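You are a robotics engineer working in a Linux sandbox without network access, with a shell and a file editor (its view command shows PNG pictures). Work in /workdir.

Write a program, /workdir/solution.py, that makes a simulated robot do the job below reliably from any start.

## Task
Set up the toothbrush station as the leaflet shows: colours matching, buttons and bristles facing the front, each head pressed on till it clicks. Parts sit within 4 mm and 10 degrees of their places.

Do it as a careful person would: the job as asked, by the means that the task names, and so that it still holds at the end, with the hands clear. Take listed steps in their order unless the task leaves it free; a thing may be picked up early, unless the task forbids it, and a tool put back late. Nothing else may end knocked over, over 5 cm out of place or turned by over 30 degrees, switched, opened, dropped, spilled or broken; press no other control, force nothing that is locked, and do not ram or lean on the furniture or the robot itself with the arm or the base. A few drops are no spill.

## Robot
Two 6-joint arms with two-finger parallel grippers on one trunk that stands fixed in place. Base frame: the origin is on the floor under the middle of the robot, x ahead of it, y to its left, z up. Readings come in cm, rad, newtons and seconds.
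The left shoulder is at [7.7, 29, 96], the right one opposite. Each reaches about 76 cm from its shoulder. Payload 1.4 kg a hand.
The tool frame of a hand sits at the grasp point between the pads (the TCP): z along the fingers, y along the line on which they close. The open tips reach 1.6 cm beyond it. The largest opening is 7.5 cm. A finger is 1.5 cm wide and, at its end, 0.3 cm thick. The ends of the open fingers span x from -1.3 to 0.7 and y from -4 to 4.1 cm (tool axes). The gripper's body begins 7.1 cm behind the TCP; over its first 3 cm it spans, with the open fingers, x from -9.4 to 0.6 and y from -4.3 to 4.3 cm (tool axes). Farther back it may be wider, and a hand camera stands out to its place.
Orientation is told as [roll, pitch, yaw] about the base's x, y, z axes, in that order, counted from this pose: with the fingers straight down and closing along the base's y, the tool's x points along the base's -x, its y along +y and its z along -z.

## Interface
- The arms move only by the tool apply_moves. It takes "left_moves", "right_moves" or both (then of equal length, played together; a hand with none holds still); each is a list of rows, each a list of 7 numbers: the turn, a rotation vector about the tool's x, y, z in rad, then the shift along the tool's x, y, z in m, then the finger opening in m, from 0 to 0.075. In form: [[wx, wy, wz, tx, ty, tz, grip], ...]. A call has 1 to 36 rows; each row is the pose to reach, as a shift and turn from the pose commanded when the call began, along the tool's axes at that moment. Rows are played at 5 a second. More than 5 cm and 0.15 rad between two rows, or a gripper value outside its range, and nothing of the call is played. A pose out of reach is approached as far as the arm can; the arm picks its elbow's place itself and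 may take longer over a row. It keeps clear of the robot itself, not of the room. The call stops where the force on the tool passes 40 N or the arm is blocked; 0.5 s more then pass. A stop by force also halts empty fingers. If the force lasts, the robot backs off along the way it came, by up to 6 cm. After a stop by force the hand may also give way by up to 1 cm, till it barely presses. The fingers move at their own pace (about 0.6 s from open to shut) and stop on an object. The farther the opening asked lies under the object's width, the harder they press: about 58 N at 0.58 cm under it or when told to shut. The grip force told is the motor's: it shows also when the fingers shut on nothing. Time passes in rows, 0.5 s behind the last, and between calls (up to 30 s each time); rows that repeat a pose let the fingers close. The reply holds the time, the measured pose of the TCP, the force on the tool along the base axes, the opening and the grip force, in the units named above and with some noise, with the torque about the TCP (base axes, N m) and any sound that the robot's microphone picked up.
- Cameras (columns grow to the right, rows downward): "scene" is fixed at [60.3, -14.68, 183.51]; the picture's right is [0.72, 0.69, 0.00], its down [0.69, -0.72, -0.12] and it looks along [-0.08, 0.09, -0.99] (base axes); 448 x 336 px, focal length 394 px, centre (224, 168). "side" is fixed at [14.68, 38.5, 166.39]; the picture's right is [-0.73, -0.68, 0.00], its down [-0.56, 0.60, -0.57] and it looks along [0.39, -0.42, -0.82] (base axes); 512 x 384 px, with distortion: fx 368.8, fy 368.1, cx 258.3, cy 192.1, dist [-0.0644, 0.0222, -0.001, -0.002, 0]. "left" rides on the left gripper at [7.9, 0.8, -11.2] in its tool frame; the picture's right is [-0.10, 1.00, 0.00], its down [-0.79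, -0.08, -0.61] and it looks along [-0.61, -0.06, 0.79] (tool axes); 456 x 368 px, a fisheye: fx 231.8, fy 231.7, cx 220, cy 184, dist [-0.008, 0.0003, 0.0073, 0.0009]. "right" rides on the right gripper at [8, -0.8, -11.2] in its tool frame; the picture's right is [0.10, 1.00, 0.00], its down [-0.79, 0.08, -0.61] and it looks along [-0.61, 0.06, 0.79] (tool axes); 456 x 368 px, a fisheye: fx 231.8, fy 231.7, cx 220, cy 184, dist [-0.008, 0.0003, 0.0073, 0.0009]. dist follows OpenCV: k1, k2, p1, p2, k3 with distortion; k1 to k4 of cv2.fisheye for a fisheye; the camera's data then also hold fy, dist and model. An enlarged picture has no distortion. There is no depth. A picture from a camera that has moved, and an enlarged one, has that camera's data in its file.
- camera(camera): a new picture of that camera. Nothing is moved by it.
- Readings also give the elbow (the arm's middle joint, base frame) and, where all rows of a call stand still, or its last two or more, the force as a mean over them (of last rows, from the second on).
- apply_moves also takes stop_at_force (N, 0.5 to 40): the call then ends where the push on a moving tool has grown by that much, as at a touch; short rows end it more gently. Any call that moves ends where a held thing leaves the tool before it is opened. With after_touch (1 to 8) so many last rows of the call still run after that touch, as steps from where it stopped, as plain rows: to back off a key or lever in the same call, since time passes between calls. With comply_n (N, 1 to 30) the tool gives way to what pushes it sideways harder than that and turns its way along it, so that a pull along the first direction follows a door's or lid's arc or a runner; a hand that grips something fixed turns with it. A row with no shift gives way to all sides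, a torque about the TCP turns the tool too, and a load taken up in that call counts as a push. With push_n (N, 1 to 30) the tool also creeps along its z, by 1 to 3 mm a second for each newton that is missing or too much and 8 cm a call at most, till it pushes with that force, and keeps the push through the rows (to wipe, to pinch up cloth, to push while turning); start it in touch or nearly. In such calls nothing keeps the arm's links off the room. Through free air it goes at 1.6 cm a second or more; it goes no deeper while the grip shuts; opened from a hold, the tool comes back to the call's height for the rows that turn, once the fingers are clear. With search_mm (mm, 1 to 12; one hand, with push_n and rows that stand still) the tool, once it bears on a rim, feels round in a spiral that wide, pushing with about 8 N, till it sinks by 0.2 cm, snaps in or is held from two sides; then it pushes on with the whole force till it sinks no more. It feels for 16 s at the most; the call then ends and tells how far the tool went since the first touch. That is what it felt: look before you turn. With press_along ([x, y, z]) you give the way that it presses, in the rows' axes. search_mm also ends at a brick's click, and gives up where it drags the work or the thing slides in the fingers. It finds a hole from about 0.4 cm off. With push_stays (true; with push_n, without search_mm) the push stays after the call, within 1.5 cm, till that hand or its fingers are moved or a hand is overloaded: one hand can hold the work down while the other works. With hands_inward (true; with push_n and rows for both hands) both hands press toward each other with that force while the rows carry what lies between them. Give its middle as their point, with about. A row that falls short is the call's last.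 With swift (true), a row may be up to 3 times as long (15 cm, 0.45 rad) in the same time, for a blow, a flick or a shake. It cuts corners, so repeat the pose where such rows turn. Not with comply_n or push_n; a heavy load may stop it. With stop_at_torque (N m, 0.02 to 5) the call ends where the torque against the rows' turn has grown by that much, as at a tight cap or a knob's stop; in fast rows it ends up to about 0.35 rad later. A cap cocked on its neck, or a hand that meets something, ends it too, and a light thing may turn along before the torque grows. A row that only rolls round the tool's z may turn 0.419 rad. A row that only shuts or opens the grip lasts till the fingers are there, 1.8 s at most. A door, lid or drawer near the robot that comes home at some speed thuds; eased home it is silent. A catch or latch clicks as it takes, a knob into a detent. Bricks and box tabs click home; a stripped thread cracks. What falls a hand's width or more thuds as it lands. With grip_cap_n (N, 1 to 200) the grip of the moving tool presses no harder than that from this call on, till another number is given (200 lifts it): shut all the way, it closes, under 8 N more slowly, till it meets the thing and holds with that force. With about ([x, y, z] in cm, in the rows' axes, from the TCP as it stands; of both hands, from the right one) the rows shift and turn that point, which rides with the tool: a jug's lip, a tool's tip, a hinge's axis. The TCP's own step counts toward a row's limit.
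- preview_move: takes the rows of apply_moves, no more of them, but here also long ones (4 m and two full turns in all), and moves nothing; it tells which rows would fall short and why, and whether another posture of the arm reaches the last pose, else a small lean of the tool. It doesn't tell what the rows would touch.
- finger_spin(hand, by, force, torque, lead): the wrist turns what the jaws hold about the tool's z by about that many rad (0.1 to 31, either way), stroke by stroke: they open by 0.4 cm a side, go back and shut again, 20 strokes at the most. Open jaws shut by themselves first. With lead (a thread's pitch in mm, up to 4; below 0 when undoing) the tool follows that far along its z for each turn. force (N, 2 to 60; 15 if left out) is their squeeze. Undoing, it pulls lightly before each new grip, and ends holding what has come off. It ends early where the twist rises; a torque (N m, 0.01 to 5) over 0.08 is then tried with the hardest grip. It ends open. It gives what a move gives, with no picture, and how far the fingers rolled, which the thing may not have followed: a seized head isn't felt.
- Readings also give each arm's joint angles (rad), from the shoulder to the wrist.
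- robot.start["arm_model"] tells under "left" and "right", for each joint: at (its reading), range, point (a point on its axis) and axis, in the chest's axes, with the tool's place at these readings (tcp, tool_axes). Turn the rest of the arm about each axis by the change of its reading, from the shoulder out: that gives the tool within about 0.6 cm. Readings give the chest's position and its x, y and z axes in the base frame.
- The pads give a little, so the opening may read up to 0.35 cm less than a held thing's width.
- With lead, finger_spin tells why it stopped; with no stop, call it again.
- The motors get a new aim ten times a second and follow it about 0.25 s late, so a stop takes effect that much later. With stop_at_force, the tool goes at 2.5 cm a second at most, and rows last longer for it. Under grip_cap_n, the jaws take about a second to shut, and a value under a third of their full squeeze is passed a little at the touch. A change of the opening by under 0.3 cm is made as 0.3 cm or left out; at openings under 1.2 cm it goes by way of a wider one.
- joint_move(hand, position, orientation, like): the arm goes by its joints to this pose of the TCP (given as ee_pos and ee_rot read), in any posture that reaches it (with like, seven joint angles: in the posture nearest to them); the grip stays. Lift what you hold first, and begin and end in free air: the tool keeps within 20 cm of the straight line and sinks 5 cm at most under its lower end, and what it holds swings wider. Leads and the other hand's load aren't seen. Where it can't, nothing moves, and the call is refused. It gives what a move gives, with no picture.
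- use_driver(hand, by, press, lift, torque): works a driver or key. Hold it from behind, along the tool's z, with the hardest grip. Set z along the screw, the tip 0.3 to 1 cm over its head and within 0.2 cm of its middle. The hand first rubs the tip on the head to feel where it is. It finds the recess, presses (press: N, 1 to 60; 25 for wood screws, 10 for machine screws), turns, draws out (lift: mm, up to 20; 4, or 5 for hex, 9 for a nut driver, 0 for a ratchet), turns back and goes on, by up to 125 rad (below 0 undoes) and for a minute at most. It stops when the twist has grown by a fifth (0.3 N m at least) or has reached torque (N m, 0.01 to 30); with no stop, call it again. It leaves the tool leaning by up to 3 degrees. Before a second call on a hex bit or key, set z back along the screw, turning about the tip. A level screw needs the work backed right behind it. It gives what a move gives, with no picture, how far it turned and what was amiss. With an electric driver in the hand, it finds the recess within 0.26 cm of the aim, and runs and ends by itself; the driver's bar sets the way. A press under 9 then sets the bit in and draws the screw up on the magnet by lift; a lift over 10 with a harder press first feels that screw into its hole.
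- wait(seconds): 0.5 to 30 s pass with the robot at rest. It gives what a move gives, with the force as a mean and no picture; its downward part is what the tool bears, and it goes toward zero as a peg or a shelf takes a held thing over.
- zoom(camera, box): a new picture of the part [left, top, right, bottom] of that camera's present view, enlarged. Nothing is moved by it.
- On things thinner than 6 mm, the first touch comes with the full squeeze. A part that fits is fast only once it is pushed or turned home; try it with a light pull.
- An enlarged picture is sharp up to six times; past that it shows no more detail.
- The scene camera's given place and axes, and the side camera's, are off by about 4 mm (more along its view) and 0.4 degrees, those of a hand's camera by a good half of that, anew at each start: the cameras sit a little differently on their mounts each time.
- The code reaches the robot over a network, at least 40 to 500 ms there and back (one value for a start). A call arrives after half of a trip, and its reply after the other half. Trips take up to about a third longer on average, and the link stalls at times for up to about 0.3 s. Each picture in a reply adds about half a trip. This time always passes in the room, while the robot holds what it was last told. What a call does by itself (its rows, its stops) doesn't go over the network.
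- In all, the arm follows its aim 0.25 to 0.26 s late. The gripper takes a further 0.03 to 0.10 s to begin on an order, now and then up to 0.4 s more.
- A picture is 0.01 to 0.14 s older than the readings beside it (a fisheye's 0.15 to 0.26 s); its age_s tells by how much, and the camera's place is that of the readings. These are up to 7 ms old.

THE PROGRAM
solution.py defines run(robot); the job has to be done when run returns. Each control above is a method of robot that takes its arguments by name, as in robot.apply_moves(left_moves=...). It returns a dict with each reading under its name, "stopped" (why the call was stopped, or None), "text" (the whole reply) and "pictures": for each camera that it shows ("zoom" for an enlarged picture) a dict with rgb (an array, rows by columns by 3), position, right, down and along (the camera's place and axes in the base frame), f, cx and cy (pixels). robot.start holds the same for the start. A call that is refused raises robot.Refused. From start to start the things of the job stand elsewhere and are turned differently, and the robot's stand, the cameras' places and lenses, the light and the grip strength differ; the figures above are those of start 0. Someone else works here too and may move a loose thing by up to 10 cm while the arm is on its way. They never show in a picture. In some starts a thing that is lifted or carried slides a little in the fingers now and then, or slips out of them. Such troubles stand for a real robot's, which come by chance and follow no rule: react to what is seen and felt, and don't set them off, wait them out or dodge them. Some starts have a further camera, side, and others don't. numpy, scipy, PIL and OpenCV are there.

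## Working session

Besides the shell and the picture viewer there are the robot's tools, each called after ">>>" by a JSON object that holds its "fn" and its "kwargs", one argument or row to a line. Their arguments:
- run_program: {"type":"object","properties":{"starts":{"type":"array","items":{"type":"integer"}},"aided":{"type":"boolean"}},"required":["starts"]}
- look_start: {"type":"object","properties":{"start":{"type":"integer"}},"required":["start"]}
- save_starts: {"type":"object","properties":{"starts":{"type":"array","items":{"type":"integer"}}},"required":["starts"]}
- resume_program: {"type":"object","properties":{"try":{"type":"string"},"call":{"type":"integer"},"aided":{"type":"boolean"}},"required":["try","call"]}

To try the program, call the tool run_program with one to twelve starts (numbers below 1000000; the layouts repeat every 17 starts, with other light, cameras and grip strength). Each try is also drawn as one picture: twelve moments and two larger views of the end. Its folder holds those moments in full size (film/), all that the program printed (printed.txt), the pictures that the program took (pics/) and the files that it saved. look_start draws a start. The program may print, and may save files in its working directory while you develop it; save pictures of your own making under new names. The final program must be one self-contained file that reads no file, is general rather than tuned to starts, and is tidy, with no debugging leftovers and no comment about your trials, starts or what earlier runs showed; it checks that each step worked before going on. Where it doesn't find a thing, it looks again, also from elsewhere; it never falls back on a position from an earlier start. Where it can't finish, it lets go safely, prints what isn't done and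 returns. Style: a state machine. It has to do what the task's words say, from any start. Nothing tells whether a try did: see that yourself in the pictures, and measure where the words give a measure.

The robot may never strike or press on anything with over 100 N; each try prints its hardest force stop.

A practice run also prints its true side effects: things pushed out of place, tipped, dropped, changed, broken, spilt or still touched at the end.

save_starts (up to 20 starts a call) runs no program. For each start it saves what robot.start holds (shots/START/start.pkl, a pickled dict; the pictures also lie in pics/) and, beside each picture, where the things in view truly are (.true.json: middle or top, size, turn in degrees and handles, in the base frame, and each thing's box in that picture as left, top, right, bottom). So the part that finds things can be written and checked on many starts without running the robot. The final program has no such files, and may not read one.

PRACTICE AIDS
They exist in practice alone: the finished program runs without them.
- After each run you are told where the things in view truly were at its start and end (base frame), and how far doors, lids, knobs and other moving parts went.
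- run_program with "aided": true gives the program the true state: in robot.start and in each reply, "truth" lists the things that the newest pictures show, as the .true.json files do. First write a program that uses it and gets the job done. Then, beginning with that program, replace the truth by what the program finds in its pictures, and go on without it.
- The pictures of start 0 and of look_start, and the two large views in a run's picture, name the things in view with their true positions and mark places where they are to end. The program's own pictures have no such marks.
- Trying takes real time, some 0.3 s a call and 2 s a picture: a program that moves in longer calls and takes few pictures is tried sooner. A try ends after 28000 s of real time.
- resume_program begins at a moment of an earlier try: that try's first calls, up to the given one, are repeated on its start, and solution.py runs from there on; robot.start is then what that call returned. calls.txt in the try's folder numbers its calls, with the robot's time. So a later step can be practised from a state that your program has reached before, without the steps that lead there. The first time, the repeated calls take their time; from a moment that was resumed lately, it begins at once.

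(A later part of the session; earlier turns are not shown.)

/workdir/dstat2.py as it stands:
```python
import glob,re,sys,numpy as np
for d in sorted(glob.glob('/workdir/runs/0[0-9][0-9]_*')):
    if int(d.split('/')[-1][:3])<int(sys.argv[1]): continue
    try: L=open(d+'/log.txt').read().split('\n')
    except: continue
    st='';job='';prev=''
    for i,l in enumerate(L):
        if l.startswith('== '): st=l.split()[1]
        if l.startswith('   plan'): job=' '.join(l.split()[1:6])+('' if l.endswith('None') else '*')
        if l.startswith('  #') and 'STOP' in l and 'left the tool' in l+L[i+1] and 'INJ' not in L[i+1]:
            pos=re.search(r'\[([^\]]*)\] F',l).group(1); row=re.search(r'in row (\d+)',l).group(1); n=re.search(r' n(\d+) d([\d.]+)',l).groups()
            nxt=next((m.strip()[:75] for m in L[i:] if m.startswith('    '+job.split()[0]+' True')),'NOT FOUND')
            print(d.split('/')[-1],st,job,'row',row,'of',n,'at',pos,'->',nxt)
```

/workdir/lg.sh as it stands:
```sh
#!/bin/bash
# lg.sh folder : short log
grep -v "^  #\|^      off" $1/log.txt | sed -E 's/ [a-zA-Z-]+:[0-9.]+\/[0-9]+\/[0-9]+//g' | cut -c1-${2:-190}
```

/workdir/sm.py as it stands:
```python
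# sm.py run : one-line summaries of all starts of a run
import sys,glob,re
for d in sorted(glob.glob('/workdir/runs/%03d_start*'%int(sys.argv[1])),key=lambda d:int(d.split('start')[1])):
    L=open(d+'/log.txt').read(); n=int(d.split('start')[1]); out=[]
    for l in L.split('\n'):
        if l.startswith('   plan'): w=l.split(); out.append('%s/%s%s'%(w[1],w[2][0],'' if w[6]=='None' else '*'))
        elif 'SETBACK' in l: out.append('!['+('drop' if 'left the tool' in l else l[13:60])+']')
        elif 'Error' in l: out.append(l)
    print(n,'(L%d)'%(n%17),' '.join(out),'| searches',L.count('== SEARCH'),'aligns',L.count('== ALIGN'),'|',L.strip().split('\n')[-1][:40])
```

```bash
cd /workdir; cp -r src tmp/src_027; python3 sm.py 27; python3 dstat2.py 27; ./lg.sh runs/027_start55 150 | awk '/plan head-t/{f=1} f' | grep -v "station:" | head -60
```

```text
51 (L0) pH/l* pH/l tH/l* tH/l yH/l ring-t/l ring-y/r ring-p/r head-t/r head-p/r head-y/r timer/r beaker/r | searches 13 aligns 12 | real 1132.2635748386383 cpu 163.35463681
52 (L1) pH/l tH/l yH/l ring-t/l ring-y/l ring-p/l head-t/l head-p/l head-y/r timer/r beaker/r* beaker/r | searches 12 aligns 12 | real 1109.675584077835 cpu 155.188395201
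53 (L2) pH/l* pH/l tH/l* tH/l yH/l ring-t/l ring-y/l ring-p/l head-t/l head-p/l head-y/r ![there is no clear path for the right arm] head-y/l timer/r* timer/l beaker/r | searches 14 aligns 11 | real 1248.090427160263 cpu 163.295718583
55 (L4) pH/l* pH/l tH/l* ![drop] tH/l ![drop] tH/l tH/l yH/l* yH/r ring-t/l ring-y/r ring-p/r head-t/r ![drop] | searches 30 aligns 6 | real 1249.2233362197876 cpu 244.28336281
56 (L5) pH/l tH/l yH/l ring-t/l ring-y/l ring-p/l head-t/l head-p/l head-y/r timer/l beaker/r | searches 11 aligns 12 | real 1079.6066892147064 cpu 154.16004746
57 (L6) pH/l tH/l yH/l ring-t/l ring-y/l ring-p/l head-t/l head-p/l head-y/r yH/l ![the yellow handle is not where it was] pH/r timer/r beaker/r* beaker/r | searches 13 aligns 11 | real 1104.3251540660858 cpu 164.68062319
58 (L7) pH/l tH/l yH/l ring-t/l ![drop] ring-t/r ![the ring for the teal handle is not where it wa] ring-t/r ring-y/r ring-p/r head-t/r head-p/r head-y/r timer/r beaker/r* beaker/r | searches 13 aligns 12 | real 1122.5508086681366 cpu 161.24585751
59 (L8) pH/l* pH/l tH/l* tH/l yH/l* yH/r ring-t/r ring-y/r ![drop] ring-y/r ring-p/r head-t/r head-p/r head-y/r ![stopped in row 9 (right hand): the force on the] head-y/r timer/r beaker/r | searches 17 aligns 13 | real 1411.3821125030518 cpu 193.40762471
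60 (L9) pH/l tH/l yH/l ring-t/l ring-y/r ring-p/r head-t/l head-p/r head-y/r timer/r beaker/r | searches 12 aligns 11 | real 1044.2672798633575 cpu 149.51827271
62 (L11) pH/l* pH/r tH/l* tH/l yH/l* yH/l ring-t/l ring-y/l ring-p/l head-t/l head-p/l head-y/l timer/l beaker/l | searches 14 aligns 14 | real 1240.4859957695007 cpu 172.18177099
64 (L13) pH/l tH/l yH/l ring-t/l ring-y/l ring-p/l head-t/l head-p/l head-y/l timer/r beaker/r | searches 11 aligns 13 | real 1147.028927564621 cpu 147.825299031
66 (L15) pH/l* pH/l ![drop] pH/l tH/l* tH/l yH/l ![the fingers did not shut on the yellow handle] yH/l ![the fingers did not shut on the yellow handle] yH/l* yH/l ring-t/r ring-y/r ring-p/r ![drop] ring-p/r ![the ring for the pink handle is not where it wa] ring-p/r head-t/l head-p/r head-y/r timer/r beaker/r | searches 22 aligns 12 | real 1280.376441001892 cpu 198.08660704
027_start55 STAGE tH left h5.4 p90 y0* row 8 of ('9', '14.57') at 40.03 16.44 79.47 -> tH True [46.15 20.29 76.94] [0.98 0.1  0.15] [ 0.16 -0.82 -0.55]
027_start55 CARRY tH left h10.0 p80 y20 row 8 of ('22', '14.93') at 47.68 16.61 86.21 -> tH True [42.55 16.16 76.42] [0.95 0.27 0.14] [ 0.3  -0.8  -0.52]
027_start55 CARRY head-t right h3.4 p55 y70 row 15 of ('21', '39.88') at 48.83  0.34 96.44 -> NOT FOUND
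027_start58 FETCH ring-t left h1.6 p35 y10 row 2 of ('2', '0.00') at  41.49 -20.75  79.92 -> ring-t True [ 41.86 -19.22  76.61] [ 0.25 -0.05  0.97] [ 0.65 -0.73 -0.21]
027_start59 FETCH ring-y right h1.5 p45 y40 row 7 of ('7', '3.57') at  57.48 -19.49  80.53 -> ring-y True [ 54.53 -19.16  75.94] [-0.01  0.    1.  ] [-0.14 -0.99  0.  ]
027_start66 FETCH pH left h6.6 p75 y-10 row 7 of ('7', '3.31') at 40.36 16.12 79.76 -> pH True [42.05 16.6  76.37] [0.99 0.01 0.14] [ 0.14 -0.19 -0.97]
027_start66 CARRY ring-p right h1.6 p40 y-20 row 9 of ('16', '28.29') at 56.45 -3.7  91.72 -> ring-p True [59.32 -8.81 75.85] [0.01 0.   1.  ] [ 0.63 -0.78 -0.01]
   plan head-t right h3.4 p55 y70 None
== FETCH #526 head-t cpu157 real952
v128 #530 r f791 hand 0.11 0.27 *head-t:0.95/1/122 head-t d[ 0.  0. -0.] T[2 0 0] yaw 4/4 tilt 1/0
v129 #534 r f649 hand 0.06 0.14 *head-t:0.82/2/125 head-t d[-0.  0.  0.] T[2 0 0] yaw 4/4 tilt 1/0
v130 #539 r f716 hand 0.11 0.31 *head-t:0.94/6/64 head-t d[0.  0.2 0.2] T[2 0 1] yaw 0/5 tilt 3/4
   held [-0.44 -1.35  3.22] planned [-0.49 -1.34  3.4 ] [ 1.08 -1.58  2.74]
== CARRY #539 head-t cpu158 real966
!!!! SETBACK stopped in row 15 (right hand): the held thing left the tool; the commanded pose is now the measured one
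== RECOVER #540 head-t cpu159 real968
== SEARCH #544 head-t cpu159 real970
    head-t False [52.41  9.67 94.24] [-0.  0.  1.] [1.   0.01 0.  ]
== SEARCH #544 head-t cpu159 real970
v131 #548 l f662 hand 0.09 0.08 *head-t:0.17/2/102 head-t d[ 0.  0. -0.] T[ -2 355 153] yaw -0/-8 tilt 0/0
v132 #551 l f515 hand 0.07 0.12 *head-t:0.26/3/111 head-t d[-0.  0. -0.] T[ -2 355 153] yaw -0/-8 tilt 0/0
    head-t False [52.03  7.4  80.91] [-0.71 -0.09  0.7 ] [0.7  0.03 0.71]
== SEARCH #569 head-t cpu169 real1011
v141 #572 l f935 hand 0.06 0.12 *head-t:0.65/4/57 head-t d[ 3.2 24.6 -6.8] T[ -3 357  13] yaw 58/-8 tilt 135/0
    head-t False [51.38  7.04 81.29] [-0.71  0.07  0.7 ] [ 0.6  -0.45  0.66]
== SEARCH #573 head-t cpu175 real1026
v142 #576 l f843 hand 0.04 0.19 *head-t:0.59/5/59 head-t d[5.3 7.1 0.6] T[ -7 336  24] yaw 154/-8 tilt 126/0
v143 #579 l f729 hand 0.20 0.16 *head-t:0.17/4/80 head-t d[ 0. -0. -0.] T[ -7 336  24] yaw 154/-8 tilt 126/0
    head-t False [55.25  9.43 78.27] [-0.56  0.57  0.6 ] [-0.17 -0.79  0.59]
== SEARCH #621 head-t cpu194 real1094
v164 #624 l f766 hand 0.06 0.09 *head-t:0.61/4/64 head-t d[ -0.4 -12.7  -0.9] T[ 26 340  -8] yaw -90/-8 tilt 127/0
v165 #627 l f1215 hand 0.14 0.12 *head-t:0.87/5/52 head-t d[ -1.1 -22.4  10.3] T[ 25 318   2] yaw -32/-8 tilt 136/0
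v166 #631 r f638 hand 0.04 0.15 *head-t:0.18/7/62 head-t d[ 0. -0. -0.] T[ 25 318   2] yaw -32/-8 tilt 136/0
    head-t False [52.38  9.63 94.26] [-0.  0.  1.] [1.   0.01 0.  ]
== SEARCH #631 head-t cpu201 real1116
v167 #635 l f678 hand 0.08 0.08 *head-t:0.32/2/120 head-t d[ 0. -0. -0.] T[ -2 355 153] yaw -0/-8 tilt 0/0
v168 #638 l f516 hand 0.09 0.11 *head-t:0.27/2/81 head-t d[-0.  0. -0.] T[ -2 355 153] yaw -0/-8 tilt 0/0
    head-t False [59.22 11.78 76.58] [ 0.98 -0.09 -0.17] [0.19 0.65 0.74]
== SEARCH #656 head-t cpu209 real1144
v177 #659 l f652 hand 0.04 0.10 *head-t:0.07/2/83 head-t d[-0.  0.  0.] T[  6 376 -24] yaw 73/10 tilt 100/0
    head-t False [59.41 11.37 79.23] [ 0.95 -0.11 -0.28] [ 0.1  -0.76  0.64]
== SEARCH #659 head-t cpu216 real1155
v178 #662 l f659 hand 0.09 0.12 *head-t:0.24/5/117 head-t d[-0.  0.  0.] T[  8 372   3] yaw -83/10 tilt 106/0
    head-t False [52.24  1.76 81.49] [-0.64 -0.08  0.76] [0.69 0.38 0.62]
== SEARCH #704 head-t cpu228 real1199
v199 #707 l f868 hand 0.09 0.16 *head-t:0.38/2/127 head-t d[-0. -0.  0.] T[ -4 276  25] yaw 28/-8 tilt 40/0
v200 #710 l f916 hand 0.08 0.09 *head-t:0.28/2/54 head-t d[ 0. -0. -0.] T[ -4 276  25] yaw 28/-8 tilt 40/0
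    head-t False [52.38  9.64 94.24] [-0.  0.  1.] [1.   0.01 0.  ]
== SEARCH #710 head-t cpu232 real1206
v201 #713 l f654 hand 0.14 0.09 *head-t:0.29/2/117 head-t d[0. 0. 0.] T[ -2 355 153] yaw 0/-8 tilt 0/0
v202 #716 l f670 hand 0.05 0.03 *head-t:0.17/4/109 head-t d[-0. -0.  0.] T[ -2 355 153] yaw -0/-8 tilt 0/0
    head-t False [55.63  8.58 78.04] [ 0.58  0.33 -0.74] [-0.43  0.9   0.06]
== SEARCH #734 head-t cpu238 real1232
v211 #737 l f570 hand 0.16 0.24 *head-t:0.62/2/61 head-t d[ 0.2 -1.3  2.7] T[-29 343  -6] yaw -2/10 tilt 148/0
v212 #740 l f866 hand 0.18 0.18 *head-t:0.04/2/26 head-t d[ 0. -0. -0.] T[-29 343  -6] yaw -2/10 tilt 148/0
v213 #744 r f976 hand 0.12 0.08 *head-t:0.39/2/85 head-t d[-0.  0.  0.] T[-29 343  -6] yaw -2/10 tilt 148/0
== FINISH #744  cpu244 real1247
real 1249.2233362197876 cpu 244.283362815
```

```bash
cd /workdir; grep -v "^      off" runs/027_start59/log.txt | grep -B42 -A8 "SETBACK.*passed its limit" | cut -c1-200 | sed -E 's/ [a-zA-Z-]+:[0-9.]+\/[0-9]+\/[0-9]+//g; s/\{.head pan.*//'
```

```text
  #615 t1197 r n2 d0.00 g2.64 {'grip_cap_n': 200} [57.14  3.98 92.57] F [-1.  -1.4 -0.4] op 2.64 0.1   
  #616 t1199 r n7 d4.68 g2.64  [53.56  4.47 95.2 ] F [2.4 1.8 0.5] op 2.64 0.1   
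  #617 t1201 r n1 d0.00 g0.00 {'seconds': 0.7} [53.55  4.46 95.21] F [ 2.9  1.8 -0.5] op 2.64 0.0   
v132 #618 r f845 hand 0.15 0.14 *pH:0.00/0/0 *head-p:0.82/3/177 head-p d[-0.9 -0.   0.1] T[ 2 -1  0] yaw -5/-6 tilt 0/1 pH d[-0.7  0.3 -
v133 #619 l f1235 hand 0.06 0.07 *pH:0.00/0/0 *head-p:0.98/2/115 head-p d[-0.   0.   0.1] T[ 2 -1  0] 
   misfit [0.05 0.02 0.81] [-0.54  0.06  0.17] doubt 0.31 snap True
== REVIEW #619 pH cpu148 real1099
  #620 t1208 r n20 d54.26 g2.64  [ 28.46 -43.   105.16] F [ 0.3 -0.9  0.8] op 2.64 0.0   
  #621 t1212 l n10 d18.39 g3.80  [52.68  5.2  94.15] F [-1.7  1.4 -0.6] op 3.8 0.0   
  #622 t1213 r n1 d0.00 g0.00 {'seconds': 0.7} [ 28.54 -43.02 105.17] F [0.9 0.9 0.1] op 2.64 0.1   
v134 #623 l f421 hand 0.18 0.11 *pH:0.79/1/135 pH d[-0
    pH True (array([0.06, 0.03, 0.13]), array([-0.56, -3.5 ]))
== PLAN #623  cpu150 real1106
   plan head-y right h2.5 p40 y10 None
== FETCH #623 head-y cpu151 real1109
  #624 t1221 l n17 d46.17 g3.80  [ 28.68  42.89 105.12] F [0.1 0.3 0.9] op 3.8 0.1   
  #625 t1225 r n16 d43.36 g3.64  [ 60.9  -27.35  81.22] F [-1.9  0.3  0.6] op 3.6 0.1   
  #626 t1227 r n1 d0.00 g0.00 {'seconds': 0.7} [ 60.98 -27.35  81.26] F [-1.4  0.5  0.8] op 3.6 0.1   
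v135 #627 r f760 hand 0.10 0.07 *head-y:0.85/1/164 head-y d[-0.  0.  0.] T[ 2 -1  0] yaw 10/10 tilt 0/0
  #628 t1229 r n3 d0.92 g3.64  [ 61.45 -27.13  80.54] F [-2.1 -0.3  1. ] op 3.6 0.0   
  #629 t1232 r n6 d3.44 g3.64 {'stop_at_force': 18} [ 63.49 -26.44  77.86] F [-3.6 -0.3  0.6] op 3.6 0.1   
  #630 t1234 r n1 d0.00 g0.00 {'seconds': 0.7} [ 63.5  -26.43  77.86] F [-2.7  0.1  1. ] op 3.6 0.0   
v136 #631 r f582 hand 0.14 0.06 *head-y:0.88/2/142 head-y d[0. 0. 0.] T[ 2 -1  0] yaw 10/10 tilt 0/0
  #632 t1236 r n2 d0.58 g3.64  [ 63.58 -26.15  77.76] F [-1.7 -0.2  0.4] op 3.6 0.0   
  #633 t1238 r n2 d0.43 g3.64  [ 63.59 -26.22  77.87] F [ 1.8 -0.7 -0.4] op 3.6 0.1   
  #634 t1239 r n2 d0.00 g0.00 {'grip_cap_n': 200} [ 63.58 -26.19  77.91] F [-1.  -0.1 -0.1] op 1.28 53.0   
  #635 t1242 r n7 d3.27 g0.00  [ 63.51 -26.18  80.9 ] F [ 0.8 -0.3 -2.1] op 1.04 52.9   
  #636 t1243 r n1 d0.00 g0.00 {'seconds': 0.7} [ 63.51 -26.18  80.92] F [ 1.  -0.5 -1.4] op 1.04 52.8   
v137 #637 r f638 hand 0.13 0.16 *head-y:0.17/3/46 head-y d[-0.5  0.  -0.8] T[ 3  1 30] yaw 10/23 tilt 1/5
   held [-0.37 -0.06  2.49] planned [-0.38 -0.07  2.46] [-0.01  0.04 -0.14]
== CARRY #637 head-y cpu152 real1125
  #638 t1249 r n17 d30.19 g0.00  [57.07 -0.72 96.54] F [-2.6 -1.1  0.8] op 1.04 53.1   
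  #639 t1254 l n20 d40.26 g3.80  [ 53.55  11.52 103.27] F [0.7 0.7 1. ] op 3.8 0.1   
== ALIGN #639 head-y cpu152 real1135
  #640 t1256 r n1 d0.00 g0.00 {'seconds': 0.7} [57.12 -0.7  96.52] F [-0.5  0.7  0.7] op 1.04 53.6   
v138 #641 r f518 hand 0.40 0.11 *yH:0.85/5/26 *head-y:0.92/6/87 head-y d[ -2.4   3.7 -28. ] T[1 2 1] yaw 12/13 tilt 5/6 yH d[ 0. -0. -0
v139 #642 l f878 hand 0.08 0.18 *yH:0.00/0/0 *head-y:0.97/2/40 head-y d[ 0.5 -0.2 -0.9] T[2 2 0] yaw 11/13 tilt 5/5
   misfit [0.82 0.63 5.4 ] [-0.36  8.24  6.29] doubt 0.33  True
== CARRY #642 head-y cpu154 real1143
== STAGE #642 head-y cpu154 real1143
  #643 t1266 l n20 d40.41 g3.80  [ 28.56  42.76 105.03] F [ 1.3 -0.1  0.8] op 3.8 0.0   
  #644 t1269 r n9 d14.64 g0.00  [57.17  1.58 94.18] F [ 0.4  0.1 -0.4] op 1.04 52.8 STOP stopped in row 9 (right hand): the force on the tool passed its limit at 44 {'stops so far': '1, the hardest at
!!!! SETBACK stopped in row 9 (right hand): the force on the tool passed its limit at 44 N (the readings are from after the stop); the commanded pose is now the measured one
== RECOVER #644 head-y cpu157 real1157
  #645 t1271 l n4 d0.00 g3.80  [ 28.5   42.73 104.94] F [-0.1 -0.4  0.1] op 3.8 0.1  {'stops so far': '1, the hardest at 44 N'} 
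  #646 t1272 r n4 d0.00 g0.00  [56.72  1.61 93.47] F [-2.3 -1.7 -0.7] op 1.04 52.5  {'stops so far': '1, the hardest at 44 N'} 
  #647 t1275 r n9 d3.47 g0.00  [56.24  1.57 96.88] F [-2.8 -1.7  0. ] op 1.04 52.9  {'stops so far': '1, the hardest at 44 N'} 
== CARRY #647 head-y cpu157 real1163
== STAGE #647 head-y cpu157 real1163
  #648 t1282 r n12 d15.96 g0.00  [49.23 -4.7  83.48] F [-1.4 -1.3  0.4] op 1.04 53.4  {'stops so far': '1, the hardest at 44 N'} 
  #649 t1283 r n1 d0.00 g0.00 {'seconds': 0.7} [49.28 -4.68 83.48] F [-1.8 -1.2 -0.2] op 1.04 52.4  {'stops so far': '1, the hardest at 44 N'} 
```

```bash
cd /workdir && wc -l src/*.py && cat src/p8_scout.py
```

```text
   179 src/p1_math.py
   307 src/p2_shapes.py
   176 src/p3_picture.py
   215 src/p4_arm.py
   354 src/p5_world.py
   342 src/p6_plan.py
   182 src/p7_rig.py
   291 src/p8_scout.py
   162 src/p9_skills.py
   379 src/pa_task.py
  2587 total

# ------------------------------------------------------------------ scouting

# Views that take in the table: the point looked at (from the station, y toward the arm's own
# side) and the way the camera looks.
ROUND = [((0, 8), (0.6, -0.3, -0.7)), ((0, 24), (0.3, 0.1, -0.9)), ((0, 16), (0.4, -0.7, -0.6)),
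         ((-12, 22), (0.2, -0.3, -0.9)), ((6, 24), (0.8, 0.2, -0.6))]
HEADROOM = 12.0
VOXEL = 0.6


class Scout(Rig):
    """Finds the station, the board, the leaflet and the parts."""

    def __init__(self, robot):
        super().__init__(robot)
        self.album, self.spots, self.mirages = [], None, {}
        self.rng = np.random.default_rng(0)
        lowest = min(arm.hand().p[2] for arm in self.arms.values())
        self.world.put(Body("table", "table", []), None, Pose((lowest - 15) * EZ), spread(0, 0))

    def level(self):
        return self.world.pose("table").p[2]

    def field(self, arm):
        """Points that span the useful part of a hand camera's view."""
        return self.world.eye(arm).out(np.transpose(combinations((-16, 16), (-15, 3), (15,))))

    def sight_fingers(self, arm):
        """Learns how a camera sits on its hand from where it shows the fingers."""
        fingers = Body("fingers", "fingers", fingers_shape(arm.opening))
        picture = self.look(arm, arm.hand().out(np.transpose(combinations((-3, 1), (-5, 5), (-1, 2.5)))))
        self.world.put(fingers, arm.side, Pose(), spread(0.03, 0.1))
        match = self.world.measure(picture, arm, "fingers")
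        self.world.forget("fingers")
        return match.clear

    # ---- the station

    def station_guesses(self, picture):
        """Poses and socket colours of the station: wherever three coloured rims lie in a row."""
        blobs = [[cv2.minAreaRect(outline)[:2] + (colour,) for outline in cv2.findContours(
            np.uint8(picture.match(colour) > 0.5), cv2.RETR_EXTERNAL, cv2.CHAIN_APPROX_NONE)[0]
            if len(outline) >= 20] for colour in COLOURS]
        eye = picture.eye.p
        for triple in itertools.product(*blobs):
            pixels, sizes, colours = zip(*triple)
            at = picture.on_level(pixels, eye[2] - 1)
            order = np.argsort(-at[:, 1])
            at = eye + (at[order] - eye) * norm(SOCKETS[0] - SOCKETS[2]) / max(norm(at[order[0]] - at[order[2]]), 1e-6)
            widths = np.max(sizes, 1)[order] * picture.eye.into(at)[:, 2] / picture.f
            if norm(at[1] - at.mean(0)) < 0.5 and (abs(widths - 3.8) < 1.3).all():
                R = yawed(heading(at[0] - at[2]) - 90)
                yield Pose(at.mean(0) - R @ SOCKETS[1], R), [colours[k] for k in order]

    def sight_station(self, arm, picture):
        """Measures the station where it is expected, or else wherever the picture shows it."""
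        world = self.world
        known = "station" in world.bodies
        if known and world.doubt("station", arm.side, world.middle("station")) < 0.8:
            if self.measure(arm, picture, ["station"])[0].ok:
                return True
        guesses = [(Body("station", "station", station_shape(colours), colours), pose)
                   for pose, colours in self.station_guesses(picture)][:6]
        former = world.bodies.pop("station") if known and not world.parts() else None
        matches = [world.match(picture, body, pose, spread(0.6, 4)) for body, pose in guesses]
        if former:
            world.bodies["station"] = former
        good = [k for k, match in enumerate(matches) if match.clear]
        if not good:
            return False
        best = max(good, key=lambda k: matches[k].merit)
        if not known:
            self.set_up(*guesses[best])
        elif norm(matches[best].middle.p - world.middle("station")) > 1 + 4 * world.doubt(
                "station", arm.side, world.middle("station")):
            world.loosen("station", spread([8, 8, 0], [0, 0, 20]))
        world.absorb(picture, arm, "station", matches[best])
        self.measure(arm, picture, ["board"])
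        return True

    def set_up(self, station, pose):
        """Begins the world with the station, and the board and the table under it."""
        world, rise = self.world, (STATION_HEIGHT + BOARD_HEIGHT) * EZ
        world.put(world.bodies["table"], None, Pose(pose.p * EZ - rise), spread([0, 0, 4], 0.03))
        world.put(station, "table", Pose(square_to(pose.p, EZ) + rise, pose.R),
                  spread([5, 5, 0.02], [0.05, 0.05, 8]))
        world.put(Body("board", "board", board_shape()), "station", Pose(-STATION_HEIGHT * EZ),
                  spread([1.5, 1.5, 0.01], [0.02, 0.02, 3]))
        world.hand_over("board", "table")
        station.sure = world.bodies["board"].sure = True
        self.planner.widen(pose.out([(0, side * (BOARD_HALF[1] + 4), 0) for side in (-1, 1)]))

    def find_station(self):
        """Has each arm look over the table, from one high place after another, till it sees the station."""
        for arm in self.arms.values():
            self.park(self.planner.other(arm))
            for pitch, yaw, y in ((25, -10, 14), (40, -25, 22), (45, 0, 10), (30, 20, 16)):
                self.travel(arm, arm.solve(Pose([36, arm.sign * y, 104], aim(pitch, arm.sign * yaw))))
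                if self.sight_fingers(arm) & self.sight_station(arm, self.look(arm, self.field(arm))):
                    break
        return "station" in self.world.bodies

    # ---- pictures of the table

    def photograph(self, arm, target, way, distance=32):
        """Adds a wide and a narrow picture of a place, taken looking this way, to the album."""
        other, way = self.planner.other(arm), unit(way)
        self.park(other)
        if self.view(arm, star(target, 1), distance, lambda ways: 3 * norm(ways - way), list(self.world.bodies),
                     self.level() + HEADROOM):
            for points in (self.field(arm), star(target, 15)):
                picture = self.look(arm, points)
                self.sight_station(arm, picture)
                uncovered = self.uncovered(picture, self.arms.values(), list(self.world.bodies))
                self.album.append(Photo(picture, arm, uncovered))

    def go_round(self, jitter=0.0):
        """Fills the album with views of the whole table."""
        self.album = []
        for arm in reversed(self.arms.values()):
            for (x, y), way in ROUND:
                target = self.world.pose("station").out([x, arm.sign * y, -STATION_HEIGHT])
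                self.photograph(arm, target + self.rng.normal(size=3) * (25, 25, 0) * jitter,
                                np.multiply(way, (1, arm.sign, 1)) + self.rng.normal(size=3) * jitter)

    def go_about(self, place, jitter):
        """Fills the album with views of one place."""
        self.album = []
        place = np.r_[place[:2], self.level()]
        for arm in sorted(self.arms.values(), key=lambda arm: arm.sign * place[1]):
            for way in ((0.3, -0.6, -0.8), (0.6, 0.3, -0.8)):
                self.photograph(arm, place, np.multiply(way, (1, arm.sign, 1)) + self.rng.normal(size=3) * jitter)

    def uncovered(self, picture, arms, but):
        """A mask of the pixels in which neither these arms nor known things hide the table."""
        u, v = np.meshgrid(*[(np.arange(76) + 0.5) * size / 76 - 0.5 for size in picture.size])
        way = picture.rays(np.c_[u.ravel(), v.ravel()])
        ends = picture.eye.p + along((picture.eye.p[2] - self.level()) / np.maximum(-way[:, 2], 0.2), way)
        covered = self.world.hidden(ends, picture.eye.p, but, arms).reshape(u.shape)
        return cv2.resize(np.float32(~ndimage.binary_dilation(covered)), tuple(picture.size))

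    def likeness(self, colour):
        """A function that tells how well points have this colour wherever the album shows them."""
        layers = []
        for photo in self.album:
            photo.eye = photo.arm.frames(photo.q)[0] @ photo.arm.eye_in_hand()
            shown = photo.uncovered * self.uncovered(photo, [], ["station", "board"])
            shown[[0, -1]] = shown[:, [0, -1]] = 0
            weight = shown * np.float32(np.sqrt(photo.f / 300))
            layers.append((photo, np.dstack([weight * photo.maps[colour] / 255, weight])))

        def judge(points):
            flat = points.reshape(-1, 3)
            rows = np.float32(np.pad(flat, ((0, -len(flat) % 500), (0, 0)))).reshape(-1, 500, 3)
            total = sum(photo.sample(layer, photo.quick_pixels(rows)) for photo, layer in layers)
            return (total[..., 0] / (total[..., 1] + 0.5)).ravel()[:len(flat)].reshape(points.shape[:-1])
        return judge

    # ---- the room

    def map_table(self):
        """Finds the leaflet, the spots where a part can be put down, and how wide the table is."""
        world, wood, board = self.world, self.likeness("wood"), self.world.pose("board")
        x, y, yaw = combinations(np.arange(11, 36, 0.7), np.arange(-35, 36, 1.0), np.arange(-30, 31, 2.0))
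        tried = board @ Pose(np.c_[x, y, 0 * x - BOARD_HEIGHT], yawed(yaw))
        before = [(-0.8, y, 0) for y in range(-20, 21, 8)] + [(1.5, y, 0) for y in (-22.5, 22.5)]
        behind = [(0.8, y, 0) for y in range(-20, 21, 8)] + [(1.5, y, 0) for y in (-20, 20)]
        score = wood(tried.out(before)).mean(1) - wood(tried.out(behind)).mean(1)
        if score.max() > 0.4:
            pose = world.pose("table").inverse() @ tried[score.argmax()] @ Pose(R=LEAFLET_LEAN)
            world.put(Body("leaflet", "leaflet", leaflet_shape()), "table", pose, spread(0, 0))
        x, y = np.meshgrid(np.arange(-40, 15, 1.5), np.arange(-60, 61, 1.5))
        on_board = (abs(x) < BOARD_HALF[0]) & (abs(y) < BOARD_HALF[1])
        by_board = (abs(x) < BOARD_HALF[0] + 2) & (abs(y) < BOARD_HALF[1] + 2)
        points = board.out(np.dstack([x, y, np.where(on_board, 0, -BOARD_HEIGHT)]))
        firm = ndimage.binary_fill_holes(by_board | (wood(points) > 0.3))
        self.spots = board.into(points[ndimage.binary_erosion(firm, np.ones((11, 11))) | on_board])
        self.planner.widen(points[ndimage.binary_erosion(firm, np.ones((7, 9))) | on_board])

    def free_spots(self):
        return self.world.pose("board").out(self.spots)

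    # ---- parts

    def spot(self, body):
        """Puts a part where the album shows it best, as a guess. False if it shows it nowhere."""
        world, judge = self.world, self.likeness("cream" if body.colour == "pale" else body.colour)
        right, left = self.planner.sides
        grid = np.stack(np.meshgrid(np.arange(17, 85, VOXEL), np.arange(right - 4, left + 4, VOXEL),
                                    self.level() + np.arange(0.5, 8, 0.9), indexing="ij"), -1)
        filled, span = judge(grid), int((WIDTH[body.kind] + 4) / VOXEL)
        lumps = np.maximum(filled - ndimage.uniform_filter(filled, (span, span, 1)) - 0.15, 0).ravel() ** 3
        if lumps.sum() == 0:
            return False
        seeds = grid.reshape(-1, 3)[self.rng.choice(len(lumps), 5000, p=lumps / lumps.sum())]
        fits = [self.fit_lump(body, judge, seeds, tilt) for tilt in (0, 90, None)]
        rarity = {"ring": (0, 0.22, 0.22), "handle": (0, 0, 0.1)}.get(body.kind, (0, 0, 0.04))
        best = int(np.argmax(np.subtract([score for score, _ in fits], rarity)))
        score, pose = fits[best]
        if score < 0.18:
            return False
        pose, bearing = self.right_way_up(body, pose @ Pose(-body.middle)), heading(pose.axis)
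        cov = spread(0.3, 0) + spread(0, [(3, 3, 8)[best], 3, 3], yawed(bearing + 90))
        cov += spread(0, [0, 0, 60 * (body.kind in FACED)], pose.R)
        body.sure = False
        world.put(body, "table", world.pose("table").inverse() @ pose, cov)
        return True

    def fit_lump(self, body, judge, seeds, tilt):
        """The pose of a part's middle, near one of the seeds and at this tilt (None: at any), in
        which its colour best fills it and ends with it. Returns the score and that pose."""
        inner, outer = (np.vstack(points) - body.middle for points in
                        zip(*[part.probes(body.colour) for part in body.shape if isinstance(part, Lathe)]))
        outer = outer[shape_distance(body, outer + body.middle) > 0.5]
        angles = self.rng.uniform(0, (360, 180, 360), seeds.shape)
        angles[:, 1] = angles[:, 1] if tilt is None else tilt
        offsets = turned(self.attitude(angles), inner[self.rng.integers(len(inner), size=len(seeds))])
        state = np.c_[seeds - offsets, angles]
        for count, shift in ((150, 0.6), (80, 0.4), (40, 0.25), (20, 0.15), (1, 0)):
            poses = Pose(state[:, :3], self.attitude(state[:, 3:]))
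            inside = poses.out(inner)
            score = judge(inside).mean(1) - 0.8 * judge(poses.out(outer)).mean(1)
            score -= 0.2 * ramp(inside[..., 2].min(1) - self.level(), 5.5, 7) + self.on_liner(poses.p)
            score -= (self.planner.room_gaps(inside[:, ::3], 0, ["board"]) < -0.3).mean(1)
            if tilt is None:
                upper = outer[::2, 2] * poses.axis[:, 2:] > 0
                support = np.where(upper, self.planner.room_gaps(poses.out(outer[::2]), 0), FAR).min(1)
                score -= 0.15 * ramp(support, 0.5, 2)
            for mirage in self.mirages.get(body.name, ()):
                score -= (norm(poses.p - mirage.p) < 2) * np.where(abs(poses.axis @ mirage.axis) > 0.93, 0.3, 0.06)
            best = np.argsort(-score)[:count]
            state = np.repeat(state[best], 12, 0)
            steps = self.rng.normal(size=state.shape) * shift * (1, 1, 1, 12, 12 * (tilt is None), 40)
            steps[::12] = 0
            state += steps
        return score.max(), poses[best[0]]

    def on_liner(self, points):
        """Which points lie on a socket's liner, which has the colour of a handle and a ring."""
        apart = self.world.pose("station").into(points)[..., None, :] - np.array(SOCKETS)
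        return ((norm(apart[..., :2]) < 2.2) & (apart[..., 2] < 1.2)).any(-1)

    @staticmethod
    def attitude(angles):
        """Rotations from (bearing, tilt, spin about the own axis), in degrees."""
        return yawed(angles[:, 0]) @ turn(along(np.radians(angles[:, 1]), EY)) @ yawed(angles[:, 2])

    def right_way_up(self, body, pose):
        """Of a part with two like ends, the top is the upper one; or, if it lies, the one away from the board."""
        away = np.sign(self.world.pose("board").into(pose.out(body.middle))[0]) * self.world.pose("board").R[:, 0]
        alike = body.kind in ("ring", "timer")
        return pose @ body.flip() if alike and pose.axis @ (EZ + 0.5 * away) < 0 else pose

    def examine(self, name, views=3):
        """Looks at a part closely, from several sides if need be. It is sure once it was seen
        clearly, and is known well enough to be taken or judged. Returns whether it was there."""
        world, body = self.world, self.world.bodies[name]
        arms = sorted(self.arms.values(), key=lambda arm: -arm.sign * world.middle(name)[1])
        ways, seen, missed, body.lead = [], 0, 0, 0.0
        for arm in [arms[0]] + ([arms[0], arms[1]] * views)[:views - 1]:
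            pose = world.pose(name)
            face = pose.R[:, 0] if body.kind in FACED else unit(EX - EZ)

            def cost_of_way(way):
                return (5 * (way[:, 2] + 0.95 - 0.25 * abs(pose.axis[2])) ** 2 - 0.5 * way @ face + (way @ pose.axis) ** 2
                        + sum(3 * ramp(angle_between(way, old), 60, 0) for old in ways))
            self.park(self.planner.other(arm))
            if not self.view(arm, pose.out(body.skin[::7]), 22, cost_of_way, [name, body.parent, "station", "board"],
                             self.level() + HEADROOM):
                continue
            ways.append(world.middle(name) - world.eye(arm).p)
            match, = self.see(arm, [name], 2.5)
            seen, missed = seen + (match.clear if body.loose else match.ok), missed + match.absent
            body.sure = seen > missed
            if self.known(body) if body.sure else missed > seen + (not body.loose):
                break
        body.sure = seen > missed and self.plausible(body)
        return body.sure

    def plausible(self, body):
        """A part lies neither below its seat, nor on a liner, nor within another thing."""
        if not body.loose:
            return self.world.carried(body.name) or body.local.p[2] > SEAT_HEIGHT.get(body.kind, -WELL_DEPTH) - 0.35
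        middle = self.world.middle(body.name)[None]
        return not (self.on_liner(middle) | (self.planner.room_gaps(middle, 0, [body.name]) < -0.2))[0]

    def known(self, body):
        doubts = self.world.turn_doubt(body.name)
        return (self.world.doubt(body.name, "station", self.world.middle(body.name)) < 0.25
                and doubts[:2].max() < 3 and (body.kind not in FACED or doubts[2] < 3) and not self.world.vague(body))
```

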